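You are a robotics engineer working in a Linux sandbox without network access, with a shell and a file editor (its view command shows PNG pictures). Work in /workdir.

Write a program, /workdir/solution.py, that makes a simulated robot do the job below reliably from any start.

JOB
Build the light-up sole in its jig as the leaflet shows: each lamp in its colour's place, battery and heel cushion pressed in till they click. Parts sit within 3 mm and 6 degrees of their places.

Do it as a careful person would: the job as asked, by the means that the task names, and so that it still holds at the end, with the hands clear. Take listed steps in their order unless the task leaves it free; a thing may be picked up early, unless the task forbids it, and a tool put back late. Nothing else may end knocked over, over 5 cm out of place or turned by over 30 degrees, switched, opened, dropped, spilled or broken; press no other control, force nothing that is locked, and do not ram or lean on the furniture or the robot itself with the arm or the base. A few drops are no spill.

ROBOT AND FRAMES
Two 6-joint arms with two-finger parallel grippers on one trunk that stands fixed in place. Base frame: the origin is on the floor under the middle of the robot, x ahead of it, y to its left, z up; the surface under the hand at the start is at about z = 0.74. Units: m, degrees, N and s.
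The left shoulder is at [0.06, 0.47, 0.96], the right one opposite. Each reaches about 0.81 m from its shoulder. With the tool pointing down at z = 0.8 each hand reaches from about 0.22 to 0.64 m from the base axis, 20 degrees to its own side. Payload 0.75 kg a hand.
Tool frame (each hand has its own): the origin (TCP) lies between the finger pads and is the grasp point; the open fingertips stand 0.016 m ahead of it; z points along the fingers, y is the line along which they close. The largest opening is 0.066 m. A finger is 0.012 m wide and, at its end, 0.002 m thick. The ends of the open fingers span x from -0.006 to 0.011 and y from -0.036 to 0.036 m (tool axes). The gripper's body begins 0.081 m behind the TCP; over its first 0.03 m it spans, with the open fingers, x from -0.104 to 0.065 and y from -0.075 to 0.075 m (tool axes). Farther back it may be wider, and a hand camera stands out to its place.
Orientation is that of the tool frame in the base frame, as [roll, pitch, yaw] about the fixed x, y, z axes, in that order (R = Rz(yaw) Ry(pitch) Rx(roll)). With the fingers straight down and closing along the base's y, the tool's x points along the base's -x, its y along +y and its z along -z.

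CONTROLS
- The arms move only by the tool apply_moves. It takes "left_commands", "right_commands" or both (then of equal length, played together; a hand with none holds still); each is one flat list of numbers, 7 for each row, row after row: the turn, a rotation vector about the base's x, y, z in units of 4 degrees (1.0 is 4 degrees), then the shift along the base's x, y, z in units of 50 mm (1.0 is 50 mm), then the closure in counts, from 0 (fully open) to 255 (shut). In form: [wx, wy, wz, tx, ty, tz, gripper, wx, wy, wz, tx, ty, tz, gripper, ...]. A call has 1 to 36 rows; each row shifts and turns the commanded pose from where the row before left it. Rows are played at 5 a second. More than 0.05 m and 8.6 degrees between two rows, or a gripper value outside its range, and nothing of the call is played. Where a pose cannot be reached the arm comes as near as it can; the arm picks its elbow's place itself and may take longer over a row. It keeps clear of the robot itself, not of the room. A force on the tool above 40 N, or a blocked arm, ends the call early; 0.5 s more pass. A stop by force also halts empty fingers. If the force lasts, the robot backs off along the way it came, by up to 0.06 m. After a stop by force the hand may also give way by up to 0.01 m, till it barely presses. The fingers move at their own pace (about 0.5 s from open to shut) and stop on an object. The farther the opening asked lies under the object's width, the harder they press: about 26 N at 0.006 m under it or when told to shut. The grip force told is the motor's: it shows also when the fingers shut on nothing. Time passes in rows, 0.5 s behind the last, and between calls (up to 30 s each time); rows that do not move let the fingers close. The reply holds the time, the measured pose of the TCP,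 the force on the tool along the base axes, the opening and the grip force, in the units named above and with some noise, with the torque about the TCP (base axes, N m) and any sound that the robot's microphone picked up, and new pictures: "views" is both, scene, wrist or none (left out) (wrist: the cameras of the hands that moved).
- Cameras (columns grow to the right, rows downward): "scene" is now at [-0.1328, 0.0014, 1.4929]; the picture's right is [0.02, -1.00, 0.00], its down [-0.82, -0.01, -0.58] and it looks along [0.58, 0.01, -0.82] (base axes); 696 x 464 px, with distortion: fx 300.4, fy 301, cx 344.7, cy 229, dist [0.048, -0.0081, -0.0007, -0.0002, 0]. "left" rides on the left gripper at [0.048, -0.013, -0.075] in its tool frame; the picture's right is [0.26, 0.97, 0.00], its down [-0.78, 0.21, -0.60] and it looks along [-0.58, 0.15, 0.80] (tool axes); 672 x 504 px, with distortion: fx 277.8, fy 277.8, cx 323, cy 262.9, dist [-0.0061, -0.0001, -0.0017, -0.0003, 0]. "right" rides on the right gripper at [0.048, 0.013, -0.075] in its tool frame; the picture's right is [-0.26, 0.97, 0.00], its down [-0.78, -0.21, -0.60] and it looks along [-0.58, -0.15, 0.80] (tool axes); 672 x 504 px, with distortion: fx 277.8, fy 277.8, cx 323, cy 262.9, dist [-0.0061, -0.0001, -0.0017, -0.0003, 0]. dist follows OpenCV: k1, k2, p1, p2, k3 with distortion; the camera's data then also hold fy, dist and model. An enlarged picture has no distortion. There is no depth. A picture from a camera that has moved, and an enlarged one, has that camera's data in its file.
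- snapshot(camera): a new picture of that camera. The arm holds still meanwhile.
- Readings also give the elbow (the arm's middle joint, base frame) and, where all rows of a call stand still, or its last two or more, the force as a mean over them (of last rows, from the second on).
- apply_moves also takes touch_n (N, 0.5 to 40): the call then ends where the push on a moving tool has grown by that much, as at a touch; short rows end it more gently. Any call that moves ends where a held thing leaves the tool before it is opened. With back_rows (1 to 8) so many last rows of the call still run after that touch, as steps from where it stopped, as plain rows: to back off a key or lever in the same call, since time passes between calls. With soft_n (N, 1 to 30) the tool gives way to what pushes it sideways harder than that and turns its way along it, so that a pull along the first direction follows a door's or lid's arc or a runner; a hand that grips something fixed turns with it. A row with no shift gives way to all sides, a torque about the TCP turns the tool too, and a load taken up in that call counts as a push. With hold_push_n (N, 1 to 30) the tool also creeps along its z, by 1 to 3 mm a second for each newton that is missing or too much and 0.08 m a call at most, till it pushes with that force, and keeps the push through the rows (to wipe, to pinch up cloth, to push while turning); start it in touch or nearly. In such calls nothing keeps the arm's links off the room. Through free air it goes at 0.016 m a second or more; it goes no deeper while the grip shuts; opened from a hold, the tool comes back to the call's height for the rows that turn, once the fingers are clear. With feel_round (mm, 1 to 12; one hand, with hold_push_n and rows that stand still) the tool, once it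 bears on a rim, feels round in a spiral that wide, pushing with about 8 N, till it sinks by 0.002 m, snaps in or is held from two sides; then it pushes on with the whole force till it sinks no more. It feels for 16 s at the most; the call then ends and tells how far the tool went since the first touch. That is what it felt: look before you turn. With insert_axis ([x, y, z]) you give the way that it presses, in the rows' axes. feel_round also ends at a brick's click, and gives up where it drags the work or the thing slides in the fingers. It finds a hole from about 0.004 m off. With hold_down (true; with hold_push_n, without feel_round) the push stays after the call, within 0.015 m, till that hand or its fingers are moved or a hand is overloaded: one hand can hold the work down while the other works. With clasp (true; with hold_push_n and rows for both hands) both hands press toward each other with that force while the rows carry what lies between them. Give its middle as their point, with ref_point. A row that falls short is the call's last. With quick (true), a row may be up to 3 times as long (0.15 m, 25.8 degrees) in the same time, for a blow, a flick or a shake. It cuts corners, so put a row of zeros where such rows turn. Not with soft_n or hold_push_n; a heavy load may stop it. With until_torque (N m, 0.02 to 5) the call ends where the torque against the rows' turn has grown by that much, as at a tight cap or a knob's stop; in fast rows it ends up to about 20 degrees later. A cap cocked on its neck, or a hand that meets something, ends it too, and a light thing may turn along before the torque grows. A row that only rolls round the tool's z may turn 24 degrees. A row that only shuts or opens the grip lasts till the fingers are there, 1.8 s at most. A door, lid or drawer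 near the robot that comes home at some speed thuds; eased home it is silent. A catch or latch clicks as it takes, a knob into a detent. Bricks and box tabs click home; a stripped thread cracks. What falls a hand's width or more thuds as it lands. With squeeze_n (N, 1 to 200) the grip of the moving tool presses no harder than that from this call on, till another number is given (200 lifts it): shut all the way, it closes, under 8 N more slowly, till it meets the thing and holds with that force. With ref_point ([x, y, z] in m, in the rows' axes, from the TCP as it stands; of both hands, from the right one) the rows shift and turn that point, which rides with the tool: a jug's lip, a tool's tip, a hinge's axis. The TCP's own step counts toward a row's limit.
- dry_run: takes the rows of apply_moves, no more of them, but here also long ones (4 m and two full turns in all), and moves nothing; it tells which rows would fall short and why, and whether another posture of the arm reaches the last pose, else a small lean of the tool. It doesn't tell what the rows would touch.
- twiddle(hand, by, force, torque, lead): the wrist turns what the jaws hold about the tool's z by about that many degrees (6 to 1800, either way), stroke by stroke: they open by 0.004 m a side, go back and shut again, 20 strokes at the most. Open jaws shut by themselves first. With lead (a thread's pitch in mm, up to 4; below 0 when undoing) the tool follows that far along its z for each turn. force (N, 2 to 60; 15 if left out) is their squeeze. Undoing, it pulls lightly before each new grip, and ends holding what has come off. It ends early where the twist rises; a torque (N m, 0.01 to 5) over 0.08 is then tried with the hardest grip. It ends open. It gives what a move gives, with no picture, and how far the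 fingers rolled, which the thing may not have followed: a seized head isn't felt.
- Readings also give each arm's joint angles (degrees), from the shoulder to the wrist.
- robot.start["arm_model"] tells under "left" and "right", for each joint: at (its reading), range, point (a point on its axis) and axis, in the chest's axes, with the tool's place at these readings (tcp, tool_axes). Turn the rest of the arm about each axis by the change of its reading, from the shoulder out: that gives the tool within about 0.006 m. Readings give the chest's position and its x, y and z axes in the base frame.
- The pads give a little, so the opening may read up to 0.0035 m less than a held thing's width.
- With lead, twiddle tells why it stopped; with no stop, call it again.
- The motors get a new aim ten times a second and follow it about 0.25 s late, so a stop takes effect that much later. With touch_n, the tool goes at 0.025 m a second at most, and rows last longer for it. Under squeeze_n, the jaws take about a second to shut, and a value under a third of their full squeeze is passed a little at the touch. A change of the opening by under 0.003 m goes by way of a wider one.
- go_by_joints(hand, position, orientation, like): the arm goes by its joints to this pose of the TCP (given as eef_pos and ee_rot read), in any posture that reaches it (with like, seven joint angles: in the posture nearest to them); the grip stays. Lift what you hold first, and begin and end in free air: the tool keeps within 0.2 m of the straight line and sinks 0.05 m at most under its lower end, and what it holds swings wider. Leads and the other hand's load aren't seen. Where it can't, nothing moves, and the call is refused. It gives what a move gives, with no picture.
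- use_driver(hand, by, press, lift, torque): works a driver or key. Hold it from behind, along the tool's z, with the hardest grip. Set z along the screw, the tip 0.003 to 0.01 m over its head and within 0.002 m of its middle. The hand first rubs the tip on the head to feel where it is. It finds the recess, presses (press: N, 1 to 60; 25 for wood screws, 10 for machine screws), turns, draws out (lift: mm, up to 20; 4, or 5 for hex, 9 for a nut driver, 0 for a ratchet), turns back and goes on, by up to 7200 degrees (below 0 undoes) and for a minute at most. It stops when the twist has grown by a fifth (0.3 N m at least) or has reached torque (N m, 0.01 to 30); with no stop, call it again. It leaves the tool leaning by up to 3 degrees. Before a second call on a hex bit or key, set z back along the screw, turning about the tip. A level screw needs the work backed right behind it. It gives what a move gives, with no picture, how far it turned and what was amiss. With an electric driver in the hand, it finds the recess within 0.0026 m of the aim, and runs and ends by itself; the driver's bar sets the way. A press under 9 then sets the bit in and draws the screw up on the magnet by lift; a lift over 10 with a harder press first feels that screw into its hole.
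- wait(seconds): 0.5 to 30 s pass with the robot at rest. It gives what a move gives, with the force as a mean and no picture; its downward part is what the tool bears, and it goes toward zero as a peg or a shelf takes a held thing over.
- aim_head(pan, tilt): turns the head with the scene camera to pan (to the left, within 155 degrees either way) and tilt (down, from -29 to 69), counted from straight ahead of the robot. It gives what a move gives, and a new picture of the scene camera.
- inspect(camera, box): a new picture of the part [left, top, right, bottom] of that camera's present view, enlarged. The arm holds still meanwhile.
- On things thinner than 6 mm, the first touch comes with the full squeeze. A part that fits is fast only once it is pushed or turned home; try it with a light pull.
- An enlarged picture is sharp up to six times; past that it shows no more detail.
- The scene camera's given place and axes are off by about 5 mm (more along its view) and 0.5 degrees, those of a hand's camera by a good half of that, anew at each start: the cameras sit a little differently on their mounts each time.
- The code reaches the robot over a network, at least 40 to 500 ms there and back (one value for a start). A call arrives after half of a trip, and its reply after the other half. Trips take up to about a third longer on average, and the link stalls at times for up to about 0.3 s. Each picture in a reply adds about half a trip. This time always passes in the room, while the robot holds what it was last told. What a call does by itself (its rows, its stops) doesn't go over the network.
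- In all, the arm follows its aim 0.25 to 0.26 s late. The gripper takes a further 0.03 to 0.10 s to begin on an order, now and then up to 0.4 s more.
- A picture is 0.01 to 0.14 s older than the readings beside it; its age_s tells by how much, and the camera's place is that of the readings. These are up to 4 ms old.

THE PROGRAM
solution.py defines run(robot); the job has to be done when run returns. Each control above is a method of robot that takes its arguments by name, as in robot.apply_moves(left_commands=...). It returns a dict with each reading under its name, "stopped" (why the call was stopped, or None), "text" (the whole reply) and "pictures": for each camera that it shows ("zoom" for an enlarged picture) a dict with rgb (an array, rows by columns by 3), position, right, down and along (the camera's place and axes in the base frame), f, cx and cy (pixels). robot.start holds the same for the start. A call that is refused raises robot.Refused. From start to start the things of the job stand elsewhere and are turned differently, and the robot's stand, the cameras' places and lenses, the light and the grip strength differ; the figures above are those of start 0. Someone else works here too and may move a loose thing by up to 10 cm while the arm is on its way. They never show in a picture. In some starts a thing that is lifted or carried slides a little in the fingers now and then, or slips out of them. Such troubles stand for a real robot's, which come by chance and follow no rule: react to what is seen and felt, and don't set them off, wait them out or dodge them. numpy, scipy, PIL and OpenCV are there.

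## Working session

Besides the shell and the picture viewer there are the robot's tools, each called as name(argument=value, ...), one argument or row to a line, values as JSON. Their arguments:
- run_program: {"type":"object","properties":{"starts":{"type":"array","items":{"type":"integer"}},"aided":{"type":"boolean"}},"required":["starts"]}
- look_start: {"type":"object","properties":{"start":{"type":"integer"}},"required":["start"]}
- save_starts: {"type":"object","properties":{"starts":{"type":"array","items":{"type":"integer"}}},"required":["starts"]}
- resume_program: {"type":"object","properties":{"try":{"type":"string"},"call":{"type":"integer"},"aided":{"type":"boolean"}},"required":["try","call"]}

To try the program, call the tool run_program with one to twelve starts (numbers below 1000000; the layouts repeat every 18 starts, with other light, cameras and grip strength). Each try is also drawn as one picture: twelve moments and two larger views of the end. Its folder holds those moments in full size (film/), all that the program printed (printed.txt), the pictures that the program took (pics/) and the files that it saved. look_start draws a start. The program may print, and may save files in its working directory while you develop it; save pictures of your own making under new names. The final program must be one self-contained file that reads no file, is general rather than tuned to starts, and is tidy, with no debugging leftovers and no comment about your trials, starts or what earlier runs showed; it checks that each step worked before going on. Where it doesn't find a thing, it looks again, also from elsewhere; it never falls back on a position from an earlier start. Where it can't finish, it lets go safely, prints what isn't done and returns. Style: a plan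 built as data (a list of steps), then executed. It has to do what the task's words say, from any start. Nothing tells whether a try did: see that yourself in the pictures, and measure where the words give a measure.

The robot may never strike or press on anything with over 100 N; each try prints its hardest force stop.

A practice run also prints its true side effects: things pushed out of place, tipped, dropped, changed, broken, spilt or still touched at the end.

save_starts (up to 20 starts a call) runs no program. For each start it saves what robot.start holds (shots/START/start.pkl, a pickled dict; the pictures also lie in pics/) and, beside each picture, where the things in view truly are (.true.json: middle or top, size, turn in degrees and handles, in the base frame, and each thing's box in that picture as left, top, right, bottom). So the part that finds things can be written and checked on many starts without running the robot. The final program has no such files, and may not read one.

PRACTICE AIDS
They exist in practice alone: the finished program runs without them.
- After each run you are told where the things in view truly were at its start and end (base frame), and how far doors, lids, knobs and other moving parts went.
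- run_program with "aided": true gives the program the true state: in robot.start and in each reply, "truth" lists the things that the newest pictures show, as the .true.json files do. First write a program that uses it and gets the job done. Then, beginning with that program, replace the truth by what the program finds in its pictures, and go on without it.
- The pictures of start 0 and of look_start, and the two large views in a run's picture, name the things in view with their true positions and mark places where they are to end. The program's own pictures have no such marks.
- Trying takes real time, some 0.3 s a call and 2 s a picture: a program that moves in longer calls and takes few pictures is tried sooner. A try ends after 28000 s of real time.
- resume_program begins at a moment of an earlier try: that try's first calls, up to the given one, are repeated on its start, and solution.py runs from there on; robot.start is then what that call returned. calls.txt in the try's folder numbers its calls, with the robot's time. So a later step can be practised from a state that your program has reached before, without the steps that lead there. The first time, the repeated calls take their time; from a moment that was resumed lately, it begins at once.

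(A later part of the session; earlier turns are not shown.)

```bash
cd /workdir; ls; wc -l src/*.py dev/*.py; cat src/10_geometry.py src/20_things.py
```

```text
dev
pics
runs
shots
solution.py
src
start0
   119 src/10_geometry.py
    66 src/20_things.py
   325 src/30_arm.py
   282 src/40_vision.py
    96 src/50_bench.py
   122 src/60_planner.py
   197 src/70_job.py
    83 dev/ba_sole.py
     6 dev/build.py
    32 dev/cal_pnp.py
    24 dev/e1.py
    23 dev/e2.py
    24 dev/e3.py
    34 dev/e4.py
    22 dev/e5.py
    12 dev/e6.py
   105 dev/explib.py
    30 dev/hook.py
    36 dev/lib.py
    12 dev/mont.py
    20 dev/t1.py
    28 dev/t2.py
    26 dev/t3.py
    15 dev/t4.py
    18 dev/t5.py
    18 dev/t6.py
    25 dev/t7.py
    21 dev/t8.py
    17 dev/t9.py
    46 dev/vis0.py
    45 dev/x1.py
    25 dev/x2.py
    57 dev/x3.py
    23 dev/x4.py
    59 dev/x5.py
    35 dev/x6.py
    12 dev/x7.py
  2140 total
"""Builds the light-up sole in its jig.

The scene camera finds the jig and the loose parts. Each arm first learns its own joint errors by
looking at the outsole. Every step of PLAN then picks a part, measures it in the fingers against the
outsole, sets it in and checks by camera that it sits. Lengths are in mm, angles in degrees, and a
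pose is a 4 x 4 matrix.
"""
import itertools
import math
from collections import namedtuple

import cv2
import numpy as np
from numpy.linalg import inv, norm
from scipy.interpolate import CubicSpline
from scipy.ndimage import gaussian_filter1d
from scipy.optimize import least_squares
from scipy.spatial.transform import Rotation


class Setback(Exception):
    """An attempt went wrong; looking again and trying anew may mend it."""


# ---------------------------------------------------------------------------------------- geometry

def turn(axis, degrees):
    i, j = {'x': (1, 2), 'y': (2, 0), 'z': (0, 1)}[axis]
    pose = np.eye(4)
    pose[i, i] = pose[j, j] = math.cos(math.radians(degrees))
    pose[j, i] = math.sin(math.radians(degrees))
    pose[i, j] = -pose[j, i]
    return pose


def shift(x=0.0, y=0.0, z=0.0):
    pose = np.eye(4)
    pose[:3, 3] = x, y, z
    return pose


def nudge(change):
    """The pose made of a shift (first three numbers) and a rotation vector (last three)."""
    pose = shift(*change[:3])
    pose[:3, :3] = cv2.Rodrigues(np.radians(np.asarray(change[3:], float)))[0]
    return pose


def gap(start, end):
    """The shift and the rotation vector that lead from one pose to another, in the outer axes."""
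    twist = Rotation.from_matrix(end[:3, :3] @ start[:3, :3].T).as_rotvec(degrees=True)
    return np.r_[end[:3, 3] - start[:3, 3], twist]


def put(pose, points):
    return np.asarray(points, float) @ pose[:3, :3].T + pose[:3, 3]


def yaw_of(pose):
    return math.degrees(math.atan2(pose[1, 0], pose[0, 0]))


def lean_of(pose):
    return math.degrees(math.acos(np.clip(pose[2, 2], -1, 1)))


def level(pose, z):
    """The pose set upright at the given height."""
    return shift(pose[0, 3], pose[1, 3], z) @ turn('z', yaw_of(pose))


def wrap(degrees, period=360):
    return (degrees + period / 2) % period - period / 2


def at_height(outline, z):
    return np.c_[outline, np.full(len(outline), float(z))]


def circle(diameter, corners=32):
    angles = np.linspace(0, 2 * np.pi, corners, endpoint=False)
    return diameter / 2 * np.c_[np.cos(angles), np.sin(angles)]


def oblong(length, width, radius):
    """A rectangle whose corners are rounded off in three facets, anticlockwise."""
    angles = np.radians([90 * corner + 30 * facet for corner in range(4) for facet in range(4)])
    sides = np.repeat([(1, 1), (-1, 1), (-1, -1), (1, -1)], 4, axis=0)
    return sides * (length / 2 - radius, width / 2 - radius) + radius * np.c_[np.cos(angles), np.sin(angles)]


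def smooth(knots, count=128):
    curve = CubicSpline(np.arange(len(knots) + 1), knots + knots[:1], bc_type='periodic')
    return curve(np.linspace(0, len(knots), count, endpoint=False))


def inset(outline, by):
    ahead = np.roll(outline, -1, axis=0) - np.roll(outline, 1, axis=0)
    return outline + by * ahead[:, ::-1] * (-1, 1) / norm(ahead, axis=1, keepdims=True)


def block(xs, ys, zs):
    return np.array(list(itertools.product(xs, ys, zs)), float)


def trace(corners, spacing, closed=True):
    """Evenly spaced points along a line of corners, and the line's direction at each."""
    corners = np.vstack([corners, corners[:1]]) if closed else np.asarray(corners, float)
    legs = np.diff(corners, axis=0)
    lengths = np.maximum(norm(legs, axis=1), 1e-9)
    ends = np.cumsum(lengths)
    way = np.arange(spacing / 2, ends[-1], spacing)
    leg = np.searchsorted(ends, way)
    directions = legs[leg] / lengths[leg, None]
    return corners[leg + 1] - directions * (ends[leg] - way)[:, None], directions


def join(edges):
    return tuple(np.vstack(column) for column in zip(*edges))


# ------------------------------------------------------------------------- the things, and the plan

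TABLE_Z = 740.0
SOLE_Z = 762.0  # the outsole's top face, which also carries the sole's axes: x to the toe, z up

OUTSOLE = smooth([
    (106.5, 0), (106.8, 8.8), (103.8, 17.9), (96.5, 26.9), (83.9, 35.2), (65.1, 41.4), (40.6, 43.0),
    (15.9, 39.5), (-3.7, 35.3), (-20.3, 33.6), (-38.4, 33.7), (-60.1, 34.0), (-82.3, 31.6), (-96.7, 25.0),
    (-103.3, 16.6), (-106.3, 8.2), (-107.0, 0), (-106.1, -8.2), (-102.9, -16.5), (-96.1, -24.8),
    (-81.7, -31.4), (-60.3, -34.1), (-39.7, -35.0), (-21.8, -36.7), (-3.7, -39.4), (17.3, -42.3),
    (40.5, -42.8), (61.6, -39.2), (78.5, -33.0), (90.9, -25.4), (99.1, -17.1), (104.0, -8.6)])
HEEL_HOLE = (-71.06, 0.42)
ROUND = 10  # a round part is planned for in turns of this size


class Kind:
    """A sort of part: an upright prism with a bevelled top edge, its origin in the middle of its foot.

    repeat is a turn after which it looks the same. grips lists where the jaws may take
    it, as (place along it, direction of the fingers, width); depth is how far down they reach.
    """

    def __init__(self, name, tint, outline, height, bevel, repeat, grips, depth):
        self.name, self.tint, self.outline, self.height = name, tint, outline, height
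        self.repeat, self.grips, self.depth = repeat, grips, depth
        self.top = at_height(inset(outline, bevel), height)
        self.corners = np.vstack([at_height(outline, 0), at_height(outline, height - bevel), self.top])
        self.radius = norm(outline, axis=1).max()

    def alike(self, pose):
        return [pose @ turn('z', yaw) for yaw in range(0, 360, self.repeat)]


MODULE = Kind('flasher module', 'green', oblong(42, 34, 5), 10, 0.6, 180, [(0, 0, 34), (0, 90, 42)], 5.5)
STIFFENER = Kind('stiffener', 'grey', oblong(58, 15, 3), 14, 0.6, 180, [(0, 0, 15), (0, 90, 58)], 8)
PAD = Kind('forefoot pad', 'yellow', oblong(48, 30, 12), 14, 1, 180, [(0, 0, 30), (0, 90, 48)], 8)
BATTERY = Kind('battery', 'grey', oblong(24, 16, 2), 11, 0.6, 180, [(0, 0, 16), (0, 90, 24)], 6)
CUSHION = Kind('heel cushion', 'red', circle(30), 10, 2, ROUND, [(0, 0, 30)], 6)
LAMPS = RED, GREEN, BLUE = [Kind(f'{tint} lamp', tint, circle(14), 15, 2.5, ROUND, [(0, 0, 14)], 9.5)
                            for tint in ('red', 'green', 'blue')]
MIDSOLE = Kind('midsole', 'grey', inset(OUTSOLE, 4.9), 17, 0, 360,
               [(along, heading, 58.5) for along in (-48, -58) for heading in (0, 180)], 12)

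# seat: where the part's foot belongs, in the sole's axes. rim: the height at which it begins to go in.
# mouth: the outline of its pocket in the outsole. base: the part that takes it, if it is not the
# outsole; it is then to be pressed in till it clicks.
Step = namedtuple('Step', 'kind seat rim mouth base', defaults=(0, None, None))
LAMP_MOUTH = circle(14.5)
PLAN = [
    Step(MODULE, (*HEEL_HOLE, -6), 0, oblong(42.7, 34.7, 5.4)),
    Step(STIFFENER, (-11.16, -0.55, -6), 0, oblong(58.7, 15.8, 3.4)),
    Step(PAD, (57.78, 1.46, -6), 0, oblong(48.8, 30.8, 12.4)),
    Step(BATTERY, (*HEEL_HOLE, -3), 4, base=MODULE),
    Step(BLUE, (-32.13, 22.61, -6), 0, LAMP_MOUTH),
    Step(RED, (11.83, 27.38, -6), 0, LAMP_MOUTH),
    Step(GREEN, (55.81, 31.67, -6), 0, LAMP_MOUTH),
    Step(RED, (-32.16, -24.61, -6), 0, LAMP_MOUTH),
    Step(GREEN, (11.81, -30.68, -6), 0, LAMP_MOUTH),
    Step(BLUE, (55.78, -29.41, -6), 0, LAMP_MOUTH),
    Step(MIDSOLE, (0, 0, 0), 9),
    Step(CUSHION, (*HEEL_HOLE, 12.7), 17, base=MIDSOLE),
]

Part = namedtuple('Part', 'kind pose')
```

```bash
cd /workdir; cat src/00*.py 2>/dev/null; cat src/30_arm.py
```

```text
# ---------------------------------------------------------------------------------------- the arms

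UPPER_ARM, FOREARM, HAND, ELBOW_SET = 305.95, 299.86, 199.76, 11.236
JOINT_LOW = np.array([-170, -95, 18, -168, 12, -170])
JOINT_HIGH = np.array([170, 68.3, 165, 168, 120, 170])
FULL_OPENING = 66.0
TIP = np.array([3.5, 0, 16])  # the middle of the fingertips, in the tool's axes
TIP_HALF = 4.8
CARRY_Z = 792.0
STIFFNESS = np.radians([170, 120, 220, 16, 70, 15]) * 1000  # N mm a degree
# How far the joints come to rest from their aims: after turning down, after turning up, in a slow descent.
LAG = np.array([[0.19, 2.7, 0.65, 0.1, 0.2, 0.1], [-0.08, 0.4, 0.15, -0.1, -0.05, -0.1]])
REST = np.array([0.05, 0.5, 0.38, 0, 0.07, 0])
ERROR_SPREAD = np.repeat([4, 8, 3, 0.3], [6, 3, 3, 3])


def tool_pointing(heading, tilt):
    """The tool with level jaws, its fingers leaning towards the heading and its camera on top."""
    return turn('z', heading) @ turn('y', -tilt) @ turn('x', 180)


def finger_section(opening, side, back):
    """The corners of a finger at some way back from its tip."""
    xs = TIP[0] - TIP_HALF - 0.36 * back, TIP[0] + TIP_HALF + 0.28 * back
    ys = side * (opening / 2 + 0.1 * back), side * (opening / 2 + 2.2 + 0.44 * back)
    return block(xs, ys, [TIP[2] - back])


def finger_edges(opening):
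    """The outline of the fingertips, as the hand's camera sees it."""
    lines = np.array([[(11.8, 11, -2), (8.6, 3.7, 14.5)], [(7.3, 0, 16), (-0.2, 0, 16)], [(-1.8, 0.15, 14.5), (-8.4, 2, -4)]])
    return join(trace(((line + (0, opening / 2, 0)) * (1, side, 1))[::side], 1.0, closed=False)
                for side in (-1, 1) for line in lines)


def finger_bodies(opening):
    """Convex bodies that hold all that the hand's camera sees of the fingers."""
    bodies = []
    for side in (-1, 1):
        bodies.append(np.vstack([finger_section(opening, side, back) for back in (0, 55)]))
        bodies.append(block((-26, 24), side * (opening / 2 + np.array([6, 60])), (-36, -56)))
    return bodies


GRIPPER_BODY = np.vstack([
    block(np.linspace(-28, 28, 5), np.linspace(-75, 75, 16), [-78]),
    block((40, 64), (-25, 0, 25), (-70, -100)),
    block((-50, -65, -80, -95), (-25, 0, 25), [-90]),
    block([-106], (-25, 0, 25), (-108, -140))])


def gripper_points(opening):
    backs = (0, 2, 4, 7, 10, 14, 18, 24, 32, 42, 54, 68)
    rings = [finger_section(opening, side, back) for side in (-1, 1) for back in backs]
    return np.vstack(rings + [(ring[:2] + ring[2:]) / 2 for ring in rings] + [GRIPPER_BODY])


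class Link:
    """The robot, with its newest readings."""

    def __init__(self, robot):
        self.robot, self.readings = robot, robot.start

    def call(self, control, **arguments):
        reply = getattr(self.robot, control)(**arguments)
        if 'left_eef_pos' in reply:
            self.readings = reply
        return reply


class Arm:
    """One arm: its kinematics, corrected by what its camera has seen, and moves that allow for friction."""

    def __init__(self, link, side):
        self.link, self.side = link, side
        self.sign = -1 if side == 'left' else 1
        self.shoulder = np.array([60, -470 * self.sign, 960.0])
        self.errors = np.zeros(15)  # of the six joints, of the shoulder's place, of the camera's mount
        self.sightings = []  # (joint readings, the camera's true pose)
        start = link.readings
        self.mount = inv(self.read_pose()) @ camera_pose(start['pictures'][side])
        view, edges = View(start['pictures'][side], self.mount), finger_edges(self.opening)
        fit = fit_edges(view, 1 - np.clip(view.rgb[..., 2] / 160, 0, 1), lambda pose: edges, np.eye(4),
                        (3, 3, 3, 0.1, 0.1, 0.1), 8)
        self.tip_seen = put(inv(self.mount) @ fit.pose, TIP) if fit.share > 0.75 else None
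        self.read = None, None  # the newest readings, and the joint angles worked out from them
        self.aim = self.joints.copy()
        self.closure = 0.0
        self.in_step = False  # whether self.aim is just what the robot holds as its aim

    # ---- readings

    def reading(self, name):
        return np.array(self.link.readings[f'{self.side}_{name}'], float)

    @property
    def opening(self):
        return 1000 * float(self.reading('opening'))

    def read_pose(self):
        pose = shift(*1000 * self.reading('eef_pos'))
        pose[:3, :3] = Rotation.from_euler('xyz', self.reading('ee_rot'), degrees=True).as_matrix()
        return pose

    @property
    def joints(self):
        """The joint angles, made finer with the help of the tool's pose."""
        if self.read[0] is not self.link.readings:
            joints = np.delete(self.reading('joint angles'), 2)
            weights = np.repeat([1 / 0.1, 1 / 0.04], 3)
            system = np.vstack([self.jacobian(joints) * weights[:, None], np.eye(6) / 0.03])
            misfit = np.r_[gap(self.chain(joints), self.read_pose()) * weights, np.zeros(6)]
            self.read = self.link.readings, joints + np.linalg.lstsq(system, misfit, rcond=None)[0]
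        return self.read[1]

    # ---- kinematics

    def chain(self, joints):
        waist, shoulder, elbow, roll, pitch, spin = joints
        return (shift(*self.shoulder) @ turn('z', self.sign * waist) @ turn('y', shoulder + ELBOW_SET)
                @ shift(z=UPPER_ARM) @ turn('y', elbow - ELBOW_SET) @ shift(z=FOREARM)
                @ turn('z', self.sign * roll) @ turn('y', pitch) @ shift(z=HAND) @ turn('z', self.sign * spin))

    def jacobian(self, joints):
        here = self.chain(joints)
        return np.array([gap(here, self.chain(joints + step)) for step in np.eye(6) / 100]).T * 100

    def tool(self, joints=None, errors=None):
        """Where the tool truly is at these joint readings."""
        errors = self.errors if errors is None else errors
        return shift(*errors[6:9]) @ self.chain((self.joints if joints is None else joints) + errors[:6])

    def camera(self, joints=None, errors=None):
        errors = self.errors if errors is None else errors
        return self.tool(joints, errors) @ self.mount @ nudge(errors[9:])

    def solve(self, pose, slack=0.0):
        """The joint readings at which the tool truly has this pose, or None if it is out of reach."""
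        x, y, z = pose[:3, 3] - HAND * pose[:3, 2] - self.shoulder - self.errors[6:9]
        reach = math.hypot(x, y, z)
        if not 100 < reach < UPPER_ARM + FOREARM:
            return None
        bend = math.degrees(math.acos((reach ** 2 - UPPER_ARM ** 2 - FOREARM ** 2) / (2 * UPPER_ARM * FOREARM)))
        rise = math.acos((reach ** 2 + UPPER_ARM ** 2 - FOREARM ** 2) / (2 * UPPER_ARM * reach))
        upper, waist = math.degrees(math.atan2(math.hypot(x, y), z) - rise), math.degrees(math.atan2(y, x))
        wrist = (turn('z', waist) @ turn('y', upper + bend)).T @ pose
        roll, spin = np.degrees([math.atan2(wrist[1, 2], wrist[0, 2]), math.atan2(wrist[2, 1], -wrist[2, 0])])
        joints = np.array([self.sign * waist, upper - ELBOW_SET, bend + ELBOW_SET,
                           self.sign * roll, lean_of(wrist), self.sign * spin]) - self.errors[:6]
        joints[5] = wrap(joints[5])
        give = slack * np.array([1, 0.4, 1, 1, 1, 1])
        return joints if np.all((joints > JOINT_LOW - give) & (joints < JOINT_HIGH + give)) else None

    def must_solve(self, pose):
        joints = self.solve(pose, slack=3.5)
        if joints is None:
            raise Setback(f'the {self.side} arm cannot reach that far')
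        return joints

    def calibrate(self):
        """Fits the arm's errors to all sightings of the outsole."""
        def misfit(errors):
            rows = [gap(self.camera(joints, errors), seen) / np.repeat([0.4, 0.15], 3)
                    for joints, seen in self.sightings]
            if self.tip_seen is not None:
                rows.append((put(self.mount @ nudge(errors[9:]), self.tip_seen) - TIP) / 0.2)
            return np.concatenate(rows + [errors / ERROR_SPREAD])

        fit = least_squares(misfit, self.errors, loss='soft_l1', f_scale=2)
        self.errors = fit.x
        return fit.fun[:6 * len(self.sightings)].reshape(-1, 6)

    # ---- moves

    def send(self, aims, **options):
        """Plays joint aims as rows, split up where they lie too far apart."""
        rows, start = [], self.aim
        for aim in aims:
            change = gap(self.chain(start), self.chain(aim))
            pieces = int(max(norm(change[:3]) / 46, norm(change[3:]) / 8)) + 1
            rows += [start + (aim - start) * (k + 1) / pieces for k in range(pieces)]
            start = aim
        for first in range(0, len(rows), 36):
            commands = []
            for aim in rows[first:first + 36]:
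                change = gap(self.chain(self.aim), self.chain(aim))
                commands += [*change[3:] / 4, *change[:3] / 50, self.closure]
                self.aim = aim
            reply = self.link.call('apply_moves', **{f'{self.side}_commands': list(map(float, commands))}, **options)
            if reply['stopped']:
                self.aim, self.in_step = self.joints.copy(), False
                break
        return reply

    def follow(self, path, **options):
        """Takes the joints along a path, leading each by its lag, and leaves them free of strain."""
        here, lag, aims = self.joints, LAG.mean(axis=0), []
        ways = np.zeros(6, int)
        for joints in path:
            moving = np.abs(joints - here) > 0.004
            ways = np.where(moving, np.sign(joints - here), ways).astype(int)
            lag = np.where(ways == 0, lag, LAG[(ways > 0).astype(int), range(6)])
            aims.append(joints - lag)
            here = joints
        reply = self.send(aims + [aims[-1]] * 2 + [here - LAG.mean(axis=0)], **options)
        if reply['stopped']:
            raise Setback(f'the {self.side} arm was stopped: {reply["stopped"]}')
        return reply

    def glide(self, pose, pace=20.0, **options):
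        """Moves the tool in a straight line, by at most pace a row."""
        start, goal = self.tool(), self.must_solve(pose)
        change = gap(start, pose)
        rows = int(max(norm(change[:3]) / pace, norm(change[3:]) / 6)) + 1
        path = []
        for share in np.arange(1, rows) / rows:
            between = self.joints + share * (goal - self.joints)
            astray = start[:3, 3] + share * change[:3] - self.tool(between)[:3, 3]
            between[:3] += np.linalg.solve(self.jacobian(between + self.errors[:6])[:3, :3], astray)
            path.append(between)
        return self.follow(path + [goal], **options)

    def steer(self, poses, pushes=0.0, **options):
        """A slow descent through these poses, the fingertips pressing down with so many newtons."""
        aims, waist = [], self.joints[0]
        for pose, push in zip(poses, np.broadcast_to(pushes, len(poses))):
            joints = self.must_solve(pose)
            tip = put(self.tool(joints), TIP)
            levers = np.array([tip[2] - put(self.tool(joints + step), TIP)[2] for step in np.degrees(np.eye(6)) / 1e4]) * 1e4
            aims.append(joints - REST + push * levers / STIFFNESS)
            aims[-1][0] += np.clip(3 * (joints[0] - waist), -0.12, 0.12)
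        reply = self.send(aims, **options)
        if reply['stopped']:
            raise Setback(f'the {self.side} arm was stopped: {reply["stopped"]}')
        return reply

    def swing(self, start, goal, points):
        """A path by the joints, raised wherever one of the tool's points would dip too low."""
        steps = int((np.abs(goal - start) / (3.5, 3.5, 3.5, 6, 6, 7.5)).max()) + 1
        floor = min(CARRY_Z, *(put(self.tool(joints), points)[:, 2].min() for joints in (start, goal)))
        path = []
        for share in np.arange(1, steps) / steps:
            joints = start + share * (goal - start)
            for _ in range(3):
                lowest = min(put(self.tool(joints), points), key=lambda point: point[2])
                joints[1] -= math.degrees(max(floor - lowest[2], 0) / norm((lowest - self.shoulder)[:2]))
            path.append(joints)
        return path + [goal]

    def travel(self, goal, terrain, load=np.zeros((0, 3))):
        """Goes to these joint angles over the things on the table; load is what the jaws hold."""
        points = np.vstack([gripper_points(self.opening), load])
        drawn_in = [np.array([joints[0], 5, 100, 0, 65, joints[5]]) for joints in (self.joints, goal)]
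        for stops in ([self.joints, goal], [self.joints, *drawn_in, goal]):
            path = [joints for leg in zip(stops, stops[1:]) for joints in self.swing(*leg, points)]
            if all(terrain.clearance(put(self.tool(joints), points), 'roomy') > 0 for joints in path[1:-2]):
                break
        self.follow(path)

    def set_jaws(self, opening, **options):
        self.closure = float(np.clip(255 * (1 - opening / FULL_OPENING), 0, 255))
        return self.send([self.aim] * 3, **options)

    def get_in_step(self):
        """Tells the robot an aim outright, so that rows count from a known pose. Needs free air."""
        self.aim = self.joints - LAG.mean(axis=0)
        pose = self.chain(self.aim)
        self.link.call('go_by_joints', hand=self.side, position=list(pose[:3, 3] / 1000),
                       orientation=list(Rotation.from_matrix(pose[:3, :3]).as_euler('xyz', degrees=True)),
                       like=list(np.insert(self.aim, 2, 0)))
        self.in_step = True

    # ---- the hand's camera

    def look(self, at=None):
        """A picture from the hand, enlarged on the given points if there are any."""
        picture = self.link.robot.start['pictures'][self.side]
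        if at is None:
            picture = self.link.call('snapshot', camera=self.side)['pictures'][self.side]
        else:
            box = View(picture, self.camera()).box_round(at)
            picture = self.link.call('inspect', camera=self.side, box=box)['pictures']['zoom']
        view = View(picture, self.camera())
        view.hide([put(self.tool(), body) for body in finger_bodies(self.opening)])
        return view


class Descent:
    """Lowers something that rides with the tool towards a pose, and learns from each step how to aim."""

    def __init__(self, arm, rider, goal):
        self.arm, self.rider, self.goal = arm, rider, goal
        self.trim = np.zeros(6)
        lever = goal[:3, 3] - arm.shoulder
        self.arc = -lever[:2] * lever[2] / (lever[:2] @ lever[:2])  # how the shoulder's give carries it sideways

    def miss(self):
        return gap(self.goal, self.arm.tool() @ self.rider)

    def tool_at(self, offset):
        pose = turn('z', self.trim[5]) @ self.goal
        pose[:3, 3] = self.goal[:3, 3] + self.trim[:3] + offset
        return pose @ inv(self.rider)

    def rise(self, height, pace=20.0):
        self.arm.glide(self.tool_at((0, 0, height)), pace)

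    def sink(self, height, pace=2.0):
        """Goes down through free air to this height over the goal."""
        start = self.miss()[2]
        heights = np.linspace(start, height, int(abs(start - height) / pace) + 2)[1:]
        self.arm.steer([self.tool_at((0, 0, z)) for z in heights])
        miss = self.miss()
        astray = np.r_[miss[:2] - self.arc * (miss[2] - height), (miss[2] - height) / 2, 0, 0, miss[5]]
        self.trim = np.clip(self.trim - 0.5 * astray, -4, 4)
        note('    sink', height, miss, self.arm.joints - self.arm.aim)
        return miss

    def bear(self, offsets, pushes):
        """Goes through these offsets from the goal while pressing down lightly."""
        reply = self.arm.steer([self.tool_at(offset) for offset in offsets], pushes)
        note('    bear', np.max(pushes), self.miss(), self.arm.reading('force'), reply.get('sound', ''))
        return self.miss()
```

```bash
cd /workdir; cat src/40_vision.py src/50_bench.py
```

```text
# ------------------------------------------------------------------------------------------ seeing

def camera_pose(picture):
    pose = shift(*1000 * np.array(picture['position']))
    axes = np.array([picture[axis] for axis in ('right', 'down', 'along')]).T
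    pose[:3, :3] = Rotation.from_matrix(axes).as_matrix()
    return pose


def sample(image, pixels, outside=None):
    border = dict(borderMode=cv2.BORDER_REPLICATE) if outside is None else dict(borderValue=outside)
    return cv2.remap(image, np.asarray(pixels, np.float32), None, cv2.INTER_LINEAR, **border)


def fill(image, outline, value=1):
    cv2.fillPoly(image, [np.round(np.asarray(outline) * 16).astype(np.int32)], value, shift=4)


def hull(points):
    return cv2.convexHull(np.asarray(points, np.float32))[:, 0]


class View:
    """A picture, with the pose of its camera and a note of what is hidden in it."""

    def __init__(self, picture, pose):
        self.rgb, self.pose = np.asarray(picture['rgb'], np.float32), pose
        self.focal = np.array([picture['f'], picture.get('fy', picture['f'])])
        self.centre = np.array([picture['cx'], picture['cy']])
        self.bend = picture.get('dist', np.zeros(5))
        self.size = np.array(self.rgb.shape[1::-1])
        self.clear = np.ones(self.rgb.shape[:2], np.float32)
        self.tints = {}

    def pixels(self, points):
        local = put(inv(self.pose), points)
        x, y = np.moveaxis(np.clip(local[..., :2] / np.maximum(local[..., 2:], 1), -4, 4), -1, 0)
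        k1, k2, p1, p2, _ = self.bend
        square = np.minimum(x * x + y * y, 3)
        swell = 1 + square * (k1 + square * k2)
        bent = np.stack([x * swell + 2 * p1 * x * y + p2 * (square + 2 * x * x),
                         y * swell + 2 * p2 * x * y + p1 * (square + 2 * y * y)], axis=-1)
        return self.centre + self.focal * bent

    def cast(self, points, z):
        """Where points appear on the level plane at this height."""
        eye = self.pose[:3, 3]
        rays = np.asarray(points) - eye
        return (eye + rays * (z - eye[2]) / np.minimum(rays[..., 2:], -1))[..., :2]

    def grain(self, point):
        """The size of a pixel at a point."""
        return put(inv(self.pose), point)[2] / self.focal[0]

    def box_round(self, points):
        pixels = self.pixels(points)
        low, high = pixels.min(axis=0), pixels.max(axis=0)
        size = self.size * np.clip(((high - low) / self.size).max(), 1 / 6, 0.99)
        corner = np.clip((low + high - size) / 2, 0, self.size - size)
        return [int(value) for value in (*corner, *corner + size)]

    def hide(self, bodies, margin=1.2):
        for body in bodies:
            outline = hull(self.pixels(body))
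            fill(self.clear, outline, 0)
            width = int(np.clip(2 * margin / self.grain(body[0]), 1, 60))
            cv2.polylines(self.clear, [np.round(outline).astype(np.int32)], True, 0, width)

    def sees(self, points):
        return sample(self.clear, self.pixels(points)[None], outside=0)[0] > 0.99

    def tint(self, name):
        """How much each pixel looks like the named colour, from 0 to 1."""
        if not self.tints:
            red, green, blue = np.moveaxis(cv2.GaussianBlur(self.rgb, (0, 0), 0.7), -1, 0)
            low, high = np.minimum(np.minimum(red, green), blue), np.maximum(np.maximum(red, green), blue)
            value = high + 8
            blueness, strength = (blue - np.maximum(red, green)) / value, (high - low) / value
            table = (blueness > 0.1) & (blueness < 0.42) & (green > red) & (high > 60)
            usual = [np.median(image[table]) if table.mean() > 0.08 else default
                     for image, default in ((blueness, 0.25), (strength, 0.42), (high, 130))]
            self.tints = {name: np.clip(image, 0, 1) for name, image in {
                'red': (red - np.maximum(green, blue)) / value / 0.4 - 0.3,
                'green': (green - np.maximum(red, blue)) / value / 0.22 - 0.2,
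                'blue': (blueness - usual[0]) / 0.24 - 0.15,
                'yellow': (np.minimum(red, green) - blue) / value / 0.4 - 0.25,
                'grey': 1.8 - 2.2 * strength / usual[1],
                'table': table * 1.0,
                'white': low / np.percentile(low, 99.5)}.items()}
            self.tints['light'] = high / usual[2]
            self.tints['dark'] = np.minimum(self.tints['grey'], np.clip(2.6 - 3.2 * self.tints['white'], 0, 1))
        return self.tints[name]


class Chart:
    """A level patch of ground, seen from straight above."""

    def __init__(self, low, high, z, step=1.0):
        self.low, self.z, self.step = np.array(low, float), z, step
        self.shape = tuple(np.ceil((np.array(high) - self.low) / step).astype(int)[::-1])

    def cells(self, points):
        return (np.asarray(points)[..., :2] - self.low) / self.step

    def points(self, cells):
        return self.low + self.step * np.asarray(cells)

    def of(self, view, *images):
        cells = np.stack(np.meshgrid(np.arange(self.shape[1]), np.arange(self.shape[0])), axis=-1)
        ground = np.dstack([self.points(cells), np.full(self.shape, self.z)])
        pixels = view.pixels(ground)
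        return [sample(image.astype(np.float32), pixels, outside=0) for image in images]

    def drawing(self, *outlines):
        image = np.zeros(self.shape, np.uint8)
        for outline in outlines:
            fill(image, self.cells(outline))
        return image


def edge_offsets(channel, pixels, normals, reach):
    """How far along each normal the channel drops from inside to outside, and by how much."""
    steps = np.arange(-reach - 3, reach + 3.01, 0.5)
    lines = pixels[:, None] + steps[:, None] * normals[:, None]
    sideways = normals[:, None, ::-1] * (1, -1)
    profiles = sum(sample(channel, lines + k * sideways) for k in (-1, 0, 1)) / 3
    drop = -5 * gaussian_filter1d(profiles, 2, axis=1, order=1, mode='nearest')
    rows = np.arange(len(drop))
    peak = 5 + (drop * np.exp(-0.5 * (steps / reach) ** 2))[:, 5:-5].argmax(axis=1)
    peak += drop[rows[:, None], peak[:, None] + np.arange(-3, 4)].argmax(axis=1) - 3
    before, at, after = (drop[rows, peak + k] for k in (-1, 0, 1))
    return steps[peak] + 0.25 * np.clip((before - after) / np.minimum(before - 2 * at + after, -1e-9), -2, 2), at


Fit = namedtuple('Fit', 'pose share count')  # the share of the edge points in view that agree, and their number


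def fit_edges(view, channel, edges, guess, spread, reach):
    """Moves a pose until its model edges lie on the picture's edges.

    edges(pose) gives points and directions in the model's axes, with the channel high on their left.
    spread tells how far the guess may be off in each of its own six freedoms; reach, in the picture.
    """
    change, grain = np.zeros(6), view.grain(guess[:3, 3])
    agree, inside = np.zeros(0, bool), 0
    for width in np.geomspace(max(reach / grain, 3), 2.5, 6):
        pose = guess @ nudge(change)
        points, directions = edges(pose)
        shown = view.sees(put(pose, points))
        points, directions, inside = points[shown], directions[shown], shown.sum()
        if inside < 6:
            return Fit(pose, 0, 0)
        pixels = view.pixels(put(pose, points))
        ahead = view.pixels(put(pose, points + 0.01 * directions)) - pixels
        normals = ahead[:, ::-1] * (-1, 1) / np.maximum(norm(ahead, axis=1, keepdims=True), 1e-12)
        offsets, drops = edge_offsets(channel, pixels, normals, round(width * 2) / 2)
        strong = drops > 0.08
        slopes = np.array([((view.pixels(put(guess @ nudge(change + step), points)) - pixels) * normals).sum(axis=1)
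                           for step in np.eye(6) / 100]).T * 100
        noise, move = max(0.2 / grain, 0.4), np.zeros(6)
        for tolerance in np.geomspace(width, max(width / 6, noise / 2), 6):
            weights = strong / (1 + ((offsets - slopes @ move) / tolerance) ** 2) ** 2 / noise ** 2
            prior = 1 / np.array(spread, float) ** 2
            move = np.linalg.solve(slopes.T @ (slopes * weights[:, None]) + np.diag(prior),
                                   slopes.T @ (weights * offsets) - prior * change)
        change = change + move
        agree = strong & (np.abs(offsets - slopes @ move) < max(0.4 / grain, 0.8))
    return Fit(guess @ nudge(change), agree.sum() / inside, agree.sum())


def outline_edges(outline, z, hole=False, spacing=1.5):
    points, directions = trace(at_height(outline, z), spacing)
    return points, -directions if hole else directions


def sole_edges(steps):
    """The edges of the outsole's top face, with the mouths of these steps."""
    mouths = [outline_edges(step.mouth + step.seat[:2], 0, hole=True) for step in steps if step.mouth is not None]
    return join([outline_edges(OUTSOLE, 0)] + mouths)


def match_sole(view, around, reach, yaws, scales=(1,)):
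    """The outsole's rough pose, from its white face and three pockets."""
    chart = Chart(around[:2, 3] - reach - 125, around[:2, 3] + reach + 125, SOLE_Z, step=2.0)
    white, = chart.of(view, view.tint('white'))
    stencil, best = Chart((-125, -125), (125, 125), 0, step=2.0), (-1, around)
    for yaw, scale in itertools.product(yaws, scales):
        spin = turn('z', yaw_of(around) + yaw)
        outlines = [OUTSOLE] + [step.mouth + step.seat[:2] for step in PLAN[:3]]
        face, *pockets = (scale * put(spin, at_height(outline, 0)) for outline in outlines)
        pattern = (stencil.drawing(face) - stencil.drawing(*pockets)).astype(np.float32)
        near = cv2.dilate(stencil.drawing(face), np.ones((13, 13), np.uint8))
        pattern = (pattern - pattern[near > 0].mean()) * near
        _, score, _, corner = cv2.minMaxLoc(cv2.matchTemplate(white, pattern / norm(pattern), cv2.TM_CCORR))
        if score > best[0]:
            eye = view.pose[:3, 3]
            middle = np.r_[chart.points(corner) + 125, SOLE_Z]
            best = score, shift(*eye + (middle - eye) / scale) @ spin
    return best[1]


def fit_sole(view, guess, steps, spread, reach):
    edges = sole_edges(steps)
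    return fit_edges(view, view.tint('white'), lambda pose: edges, guess, spread, reach)


def part_edges(view, kind, pose):
    """The edges by which a part is measured: its outline as this view has it, or that of its top."""
    if kind is MIDSOLE:
        return join([outline_edges(kind.outline, kind.height),
                     outline_edges(circle(30.8) + HEEL_HOLE, kind.height, hole=True)])
    if kind is BATTERY:
        return outline_edges(inset(kind.outline, 0.2), kind.height, spacing=1.0)
    rim = cv2.convexHull(view.pixels(put(pose, kind.corners)).astype(np.float32), clockwise=True, returnPoints=False)
    points, directions = trace(kind.corners[rim[:, 0]], 1.0)
    if kind not in LAMPS:
        return points, directions
    dome = points[:, 2] > 12  # a lamp's side mirrors what is round it
    return join([(points[dome], directions[dome]), outline_edges(circle(4.6), kind.height, hole=True, spacing=0.8)])


def fit_part(view, kind, guess, spread, reach):
    channel = view.tint({MIDSOLE: 'white', BATTERY: 'white', STIFFENER: 'dark'}.get(kind, kind.tint))
    spread = (*spread[:5], 0.01 if kind.repeat == ROUND else spread[5])
    return fit_edges(view, channel, lambda pose: part_edges(view, kind, pose), guess, spread, reach)


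def shadow(view, chart, kind, pose):
    """The area that a part covers in a chart."""
    if kind is MIDSOLE:
        image = chart.drawing(*(view.cast(put(pose, at_height(kind.outline, z)), chart.z) for z in (0, 8, kind.height)))
        return image - chart.drawing(view.cast(put(pose, at_height(circle(22) + HEEL_HOLE, 12)), chart.z)) * image
    corners = kind.top if kind is BATTERY else kind.corners
    return chart.drawing(hull(view.cast(put(pose, corners), chart.z)))


def explain(view, chart, blob, kinds):
    """The part on the table that best accounts for a blob, and how well (from 0 to 1)."""
    middle = np.argwhere(blob).mean(axis=0)[::-1]
    best = 0, None
    for kind in kinds:
        for yaw in range(0, kind.repeat, 10 if kind.repeat == ROUND else 6):
            pose = shift(*chart.points(middle), TABLE_Z) @ turn('z', yaw)
            cover = shadow(view, chart, kind, pose)
            if not 0.4 < cover.sum() / blob.sum() < 2.5:
                break
            pose = shift(*(middle - np.argwhere(cover).mean(axis=0)[::-1]) * chart.step) @ pose
            cover = shadow(view, chart, kind, pose)
            score = (cover & blob).sum() / (cover | blob).sum()
            if score > best[0]:
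                best = score, Part(kind, pose)
    return best


def find_parts(view, chart, jig, sole):
    """The loose parts that lie whole within a chart of this view."""
    kinds = list(dict.fromkeys(step.kind for step in PLAN))
    tints = list(dict.fromkeys(kind.tint for kind in kinds))
    clear, *images = chart.of(view, view.clear, *map(view.tint, tints))
    unseen = cv2.dilate(np.pad(clear[1:-1, 1:-1] < 0.99, 1, constant_values=True).astype(np.uint8), np.ones((3, 3)))
    parts = []
    for tint, image in zip(tints, images):
        taken = chart.drawing(*(hull(view.cast(body, chart.z)) for body in (jig if tint == 'grey' else sole)))
        mask = ((image > 0.5) & (taken == 0)).astype(np.uint8)
        width = int((5 if tint == 'grey' else 2) / chart.step) | 1
        mask = cv2.morphologyEx(mask, cv2.MORPH_OPEN, cv2.getStructuringElement(cv2.MORPH_ELLIPSE, (width, width)))
        for border in cv2.findContours(mask, cv2.RETR_EXTERNAL, cv2.CHAIN_APPROX_NONE)[0]:
            area = cv2.contourArea(border) * chart.step ** 2
            if not 60 < area < 22000 or unseen[border[:, 0, 1], border[:, 0, 0]].mean() > 0.25:
                continue
            outline = chart.points(border[:, 0])
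            room = 15 + 0.3 * math.sqrt(area)
            patch = Chart(outline.min(axis=0) - room, outline.max(axis=0) + room, chart.z, chart.step)
            blob = patch.drawing(outline if area > 6000 else hull(outline))
            if area > 6000:
                blob &= patch.of(view, view.tint('light'))[0] > 0.45
            score, part = explain(view, patch, blob, [kind for kind in kinds if kind.tint == tint])
            if score > 0.55:
                parts.append((score, part))
    return parts


# --------------------------------------------------------------------------------------- the bench

class Terrain:
    """How high things stand over the table, with a small and with a generous margin round them."""

    chart = Chart((-300, -1100), (1200, 1100), TABLE_Z)

    def __init__(self, bodies):
        self.heights = {}
        for name, margin in (('tight', 1.5), ('roomy', 7)):
            image = self.heights[name] = np.zeros(self.chart.shape, np.uint8)
            for body in sorted(bodies, key=lambda body: body[:, 2].max()):
                outline, height = hull(self.chart.cells(body)), int(np.clip(body[:, 2].max() - TABLE_Z + 0.5, 0, 255))
                fill(image, outline, height)
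                cv2.polylines(image, [np.round(outline).astype(np.int32)], True, height, int(2 * margin))

    def clearance(self, points, margin='tight'):
        cells = np.clip(self.chart.cells(points) + 0.5, 0, np.array(self.chart.shape[::-1]) - 1).astype(int)
        heights = self.heights[margin][cells[:, 1], cells[:, 0]]
        return np.where(heights > 0, points[:, 2] - TABLE_Z - heights, 99).min()


ROBOT_STAND = block((-300, 185), (-800, 800), (TABLE_Z, 835))


class Bench:
    """What the scene camera tells: where the sole, the leaflet and the loose parts are."""

    def __init__(self, link):
        self.link, self.loose, self.done = link, [], []
        for tilt in (45, 38, 52):
            self.overview = link.call('aim_head', pan=0, tilt=tilt)['pictures']['scene']
            self.eye = camera_pose(self.overview)
            guess = match_sole(View(self.overview, self.eye), shift(520, 0, SOLE_Z) @ turn('z', -90),
                               np.array([180, 420]), range(-30, 31, 5))
            view = self.look(put(guess, block((-150, 150), (-70, 70), [0])))
            guess = match_sole(view, guess, np.array([16, 16]), range(-4, 5, 2))
            fit = fit_sole(view, guess, PLAN, (15, 15, 10, 1, 1, 3), 4)
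            if fit.share > 0.7:
                break
        else:
            raise Setback('the outsole is not to be seen')
        self.sole = level(fit.pose, SOLE_Z)
        self.eye = self.sole @ inv(fit.pose) @ self.eye
        self.jig = [put(self.sole, body) for body in (
            block((-137, 137), (-72, 72), (-22, -14)), block((-158, 158), (-14, 14), (-22, -9)),
            np.vstack([at_height(inset(OUTSOLE, -10), z) for z in (-14, -1)]))]
        self.outsole = put(self.sole, np.vstack([at_height(inset(OUTSOLE, -1.5), z) for z in (-14, 0)]))
        self.find_table()

    def look(self, at):
        box = View(self.overview, self.eye).box_round(at)
        return View(self.link.call('inspect', camera='scene', box=box)['pictures']['zoom'], self.eye)

    def find_table(self):
        """Finds how wide the table is, and the leaflet that stands on it."""
        view, chart = View(self.overview, self.eye), Chart((230, -1000), (900, 1000), TABLE_Z, step=3.0)
        table, = chart.of(view, view.tint('table'))
        across = chart.points(np.argwhere(table[:, 20:120].mean(axis=1) > 0.4) * (0, 1))[:, 1]
        self.span = across.min() + 15, across.max() - 15
        cover = (table < 0.5) & (chart.drawing(block((230, 905), self.span, [0])[[0, 1, 3, 2]]) > 0)
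        cover = (cover & (chart.drawing(*map(hull, (body[:, :2] for body in self.jig))) == 0)).astype(np.uint8)
        cover = cv2.morphologyEx(cv2.morphologyEx(cover, cv2.MORPH_CLOSE, np.ones((3, 3))), cv2.MORPH_OPEN, np.ones((41, 15)))
        self.leaflet = []
        for border in cv2.findContours(cover, cv2.RETR_EXTERNAL, cv2.CHAIN_APPROX_NONE)[0]:
            outline = chart.points(border[:, 0])
            if outline[:, 0].max() > 890:
                foot = np.array([outline[(outline @ (1, -side)).argmin()] + (-6, 8 * side) for side in (-1, 1)])
                self.leaflet.append(np.vstack([at_height(foot + (back, 0), z)
                                               for back in (0, 160) for z in (TABLE_Z, 1020)]))

    def survey(self):
        """Looks the table over for loose parts. The arms have to be out of the way."""
        low, high = self.span
        found = []
        for left, right in ((low, low + 0.6 * (high - low)), (high - 0.6 * (high - low), high)):
            view = self.look(block((330, 860), (left, right), [TABLE_Z]))
            view.hide(self.leaflet, margin=0)
            found += find_parts(view, Chart((200, low), (880, high), TABLE_Z + 8), self.jig, [self.outsole])
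        self.loose = []
        for _, part in sorted(found, key=lambda entry: -entry[0]):
            if all(norm(part.pose[:2, 3] - other.pose[:2, 3]) > max(part.kind.radius, other.kind.radius) * 0.4 + 6
                   for other in self.loose):
                self.loose.append(part)

    def seat(self, step, sole=None):
        return (self.sole if sole is None else sole) @ shift(*step.seat)

    def built(self, sole=None):
        return [put(self.seat(step, sole), step.kind.corners) for step in self.done]

    def terrain(self, without=None):
        loose = [put(part.pose, part.kind.corners) for part in self.loose if part is not without]
        return Terrain([ROBOT_STAND, self.outsole] + self.jig + self.leaflet + self.built() + loose)
```

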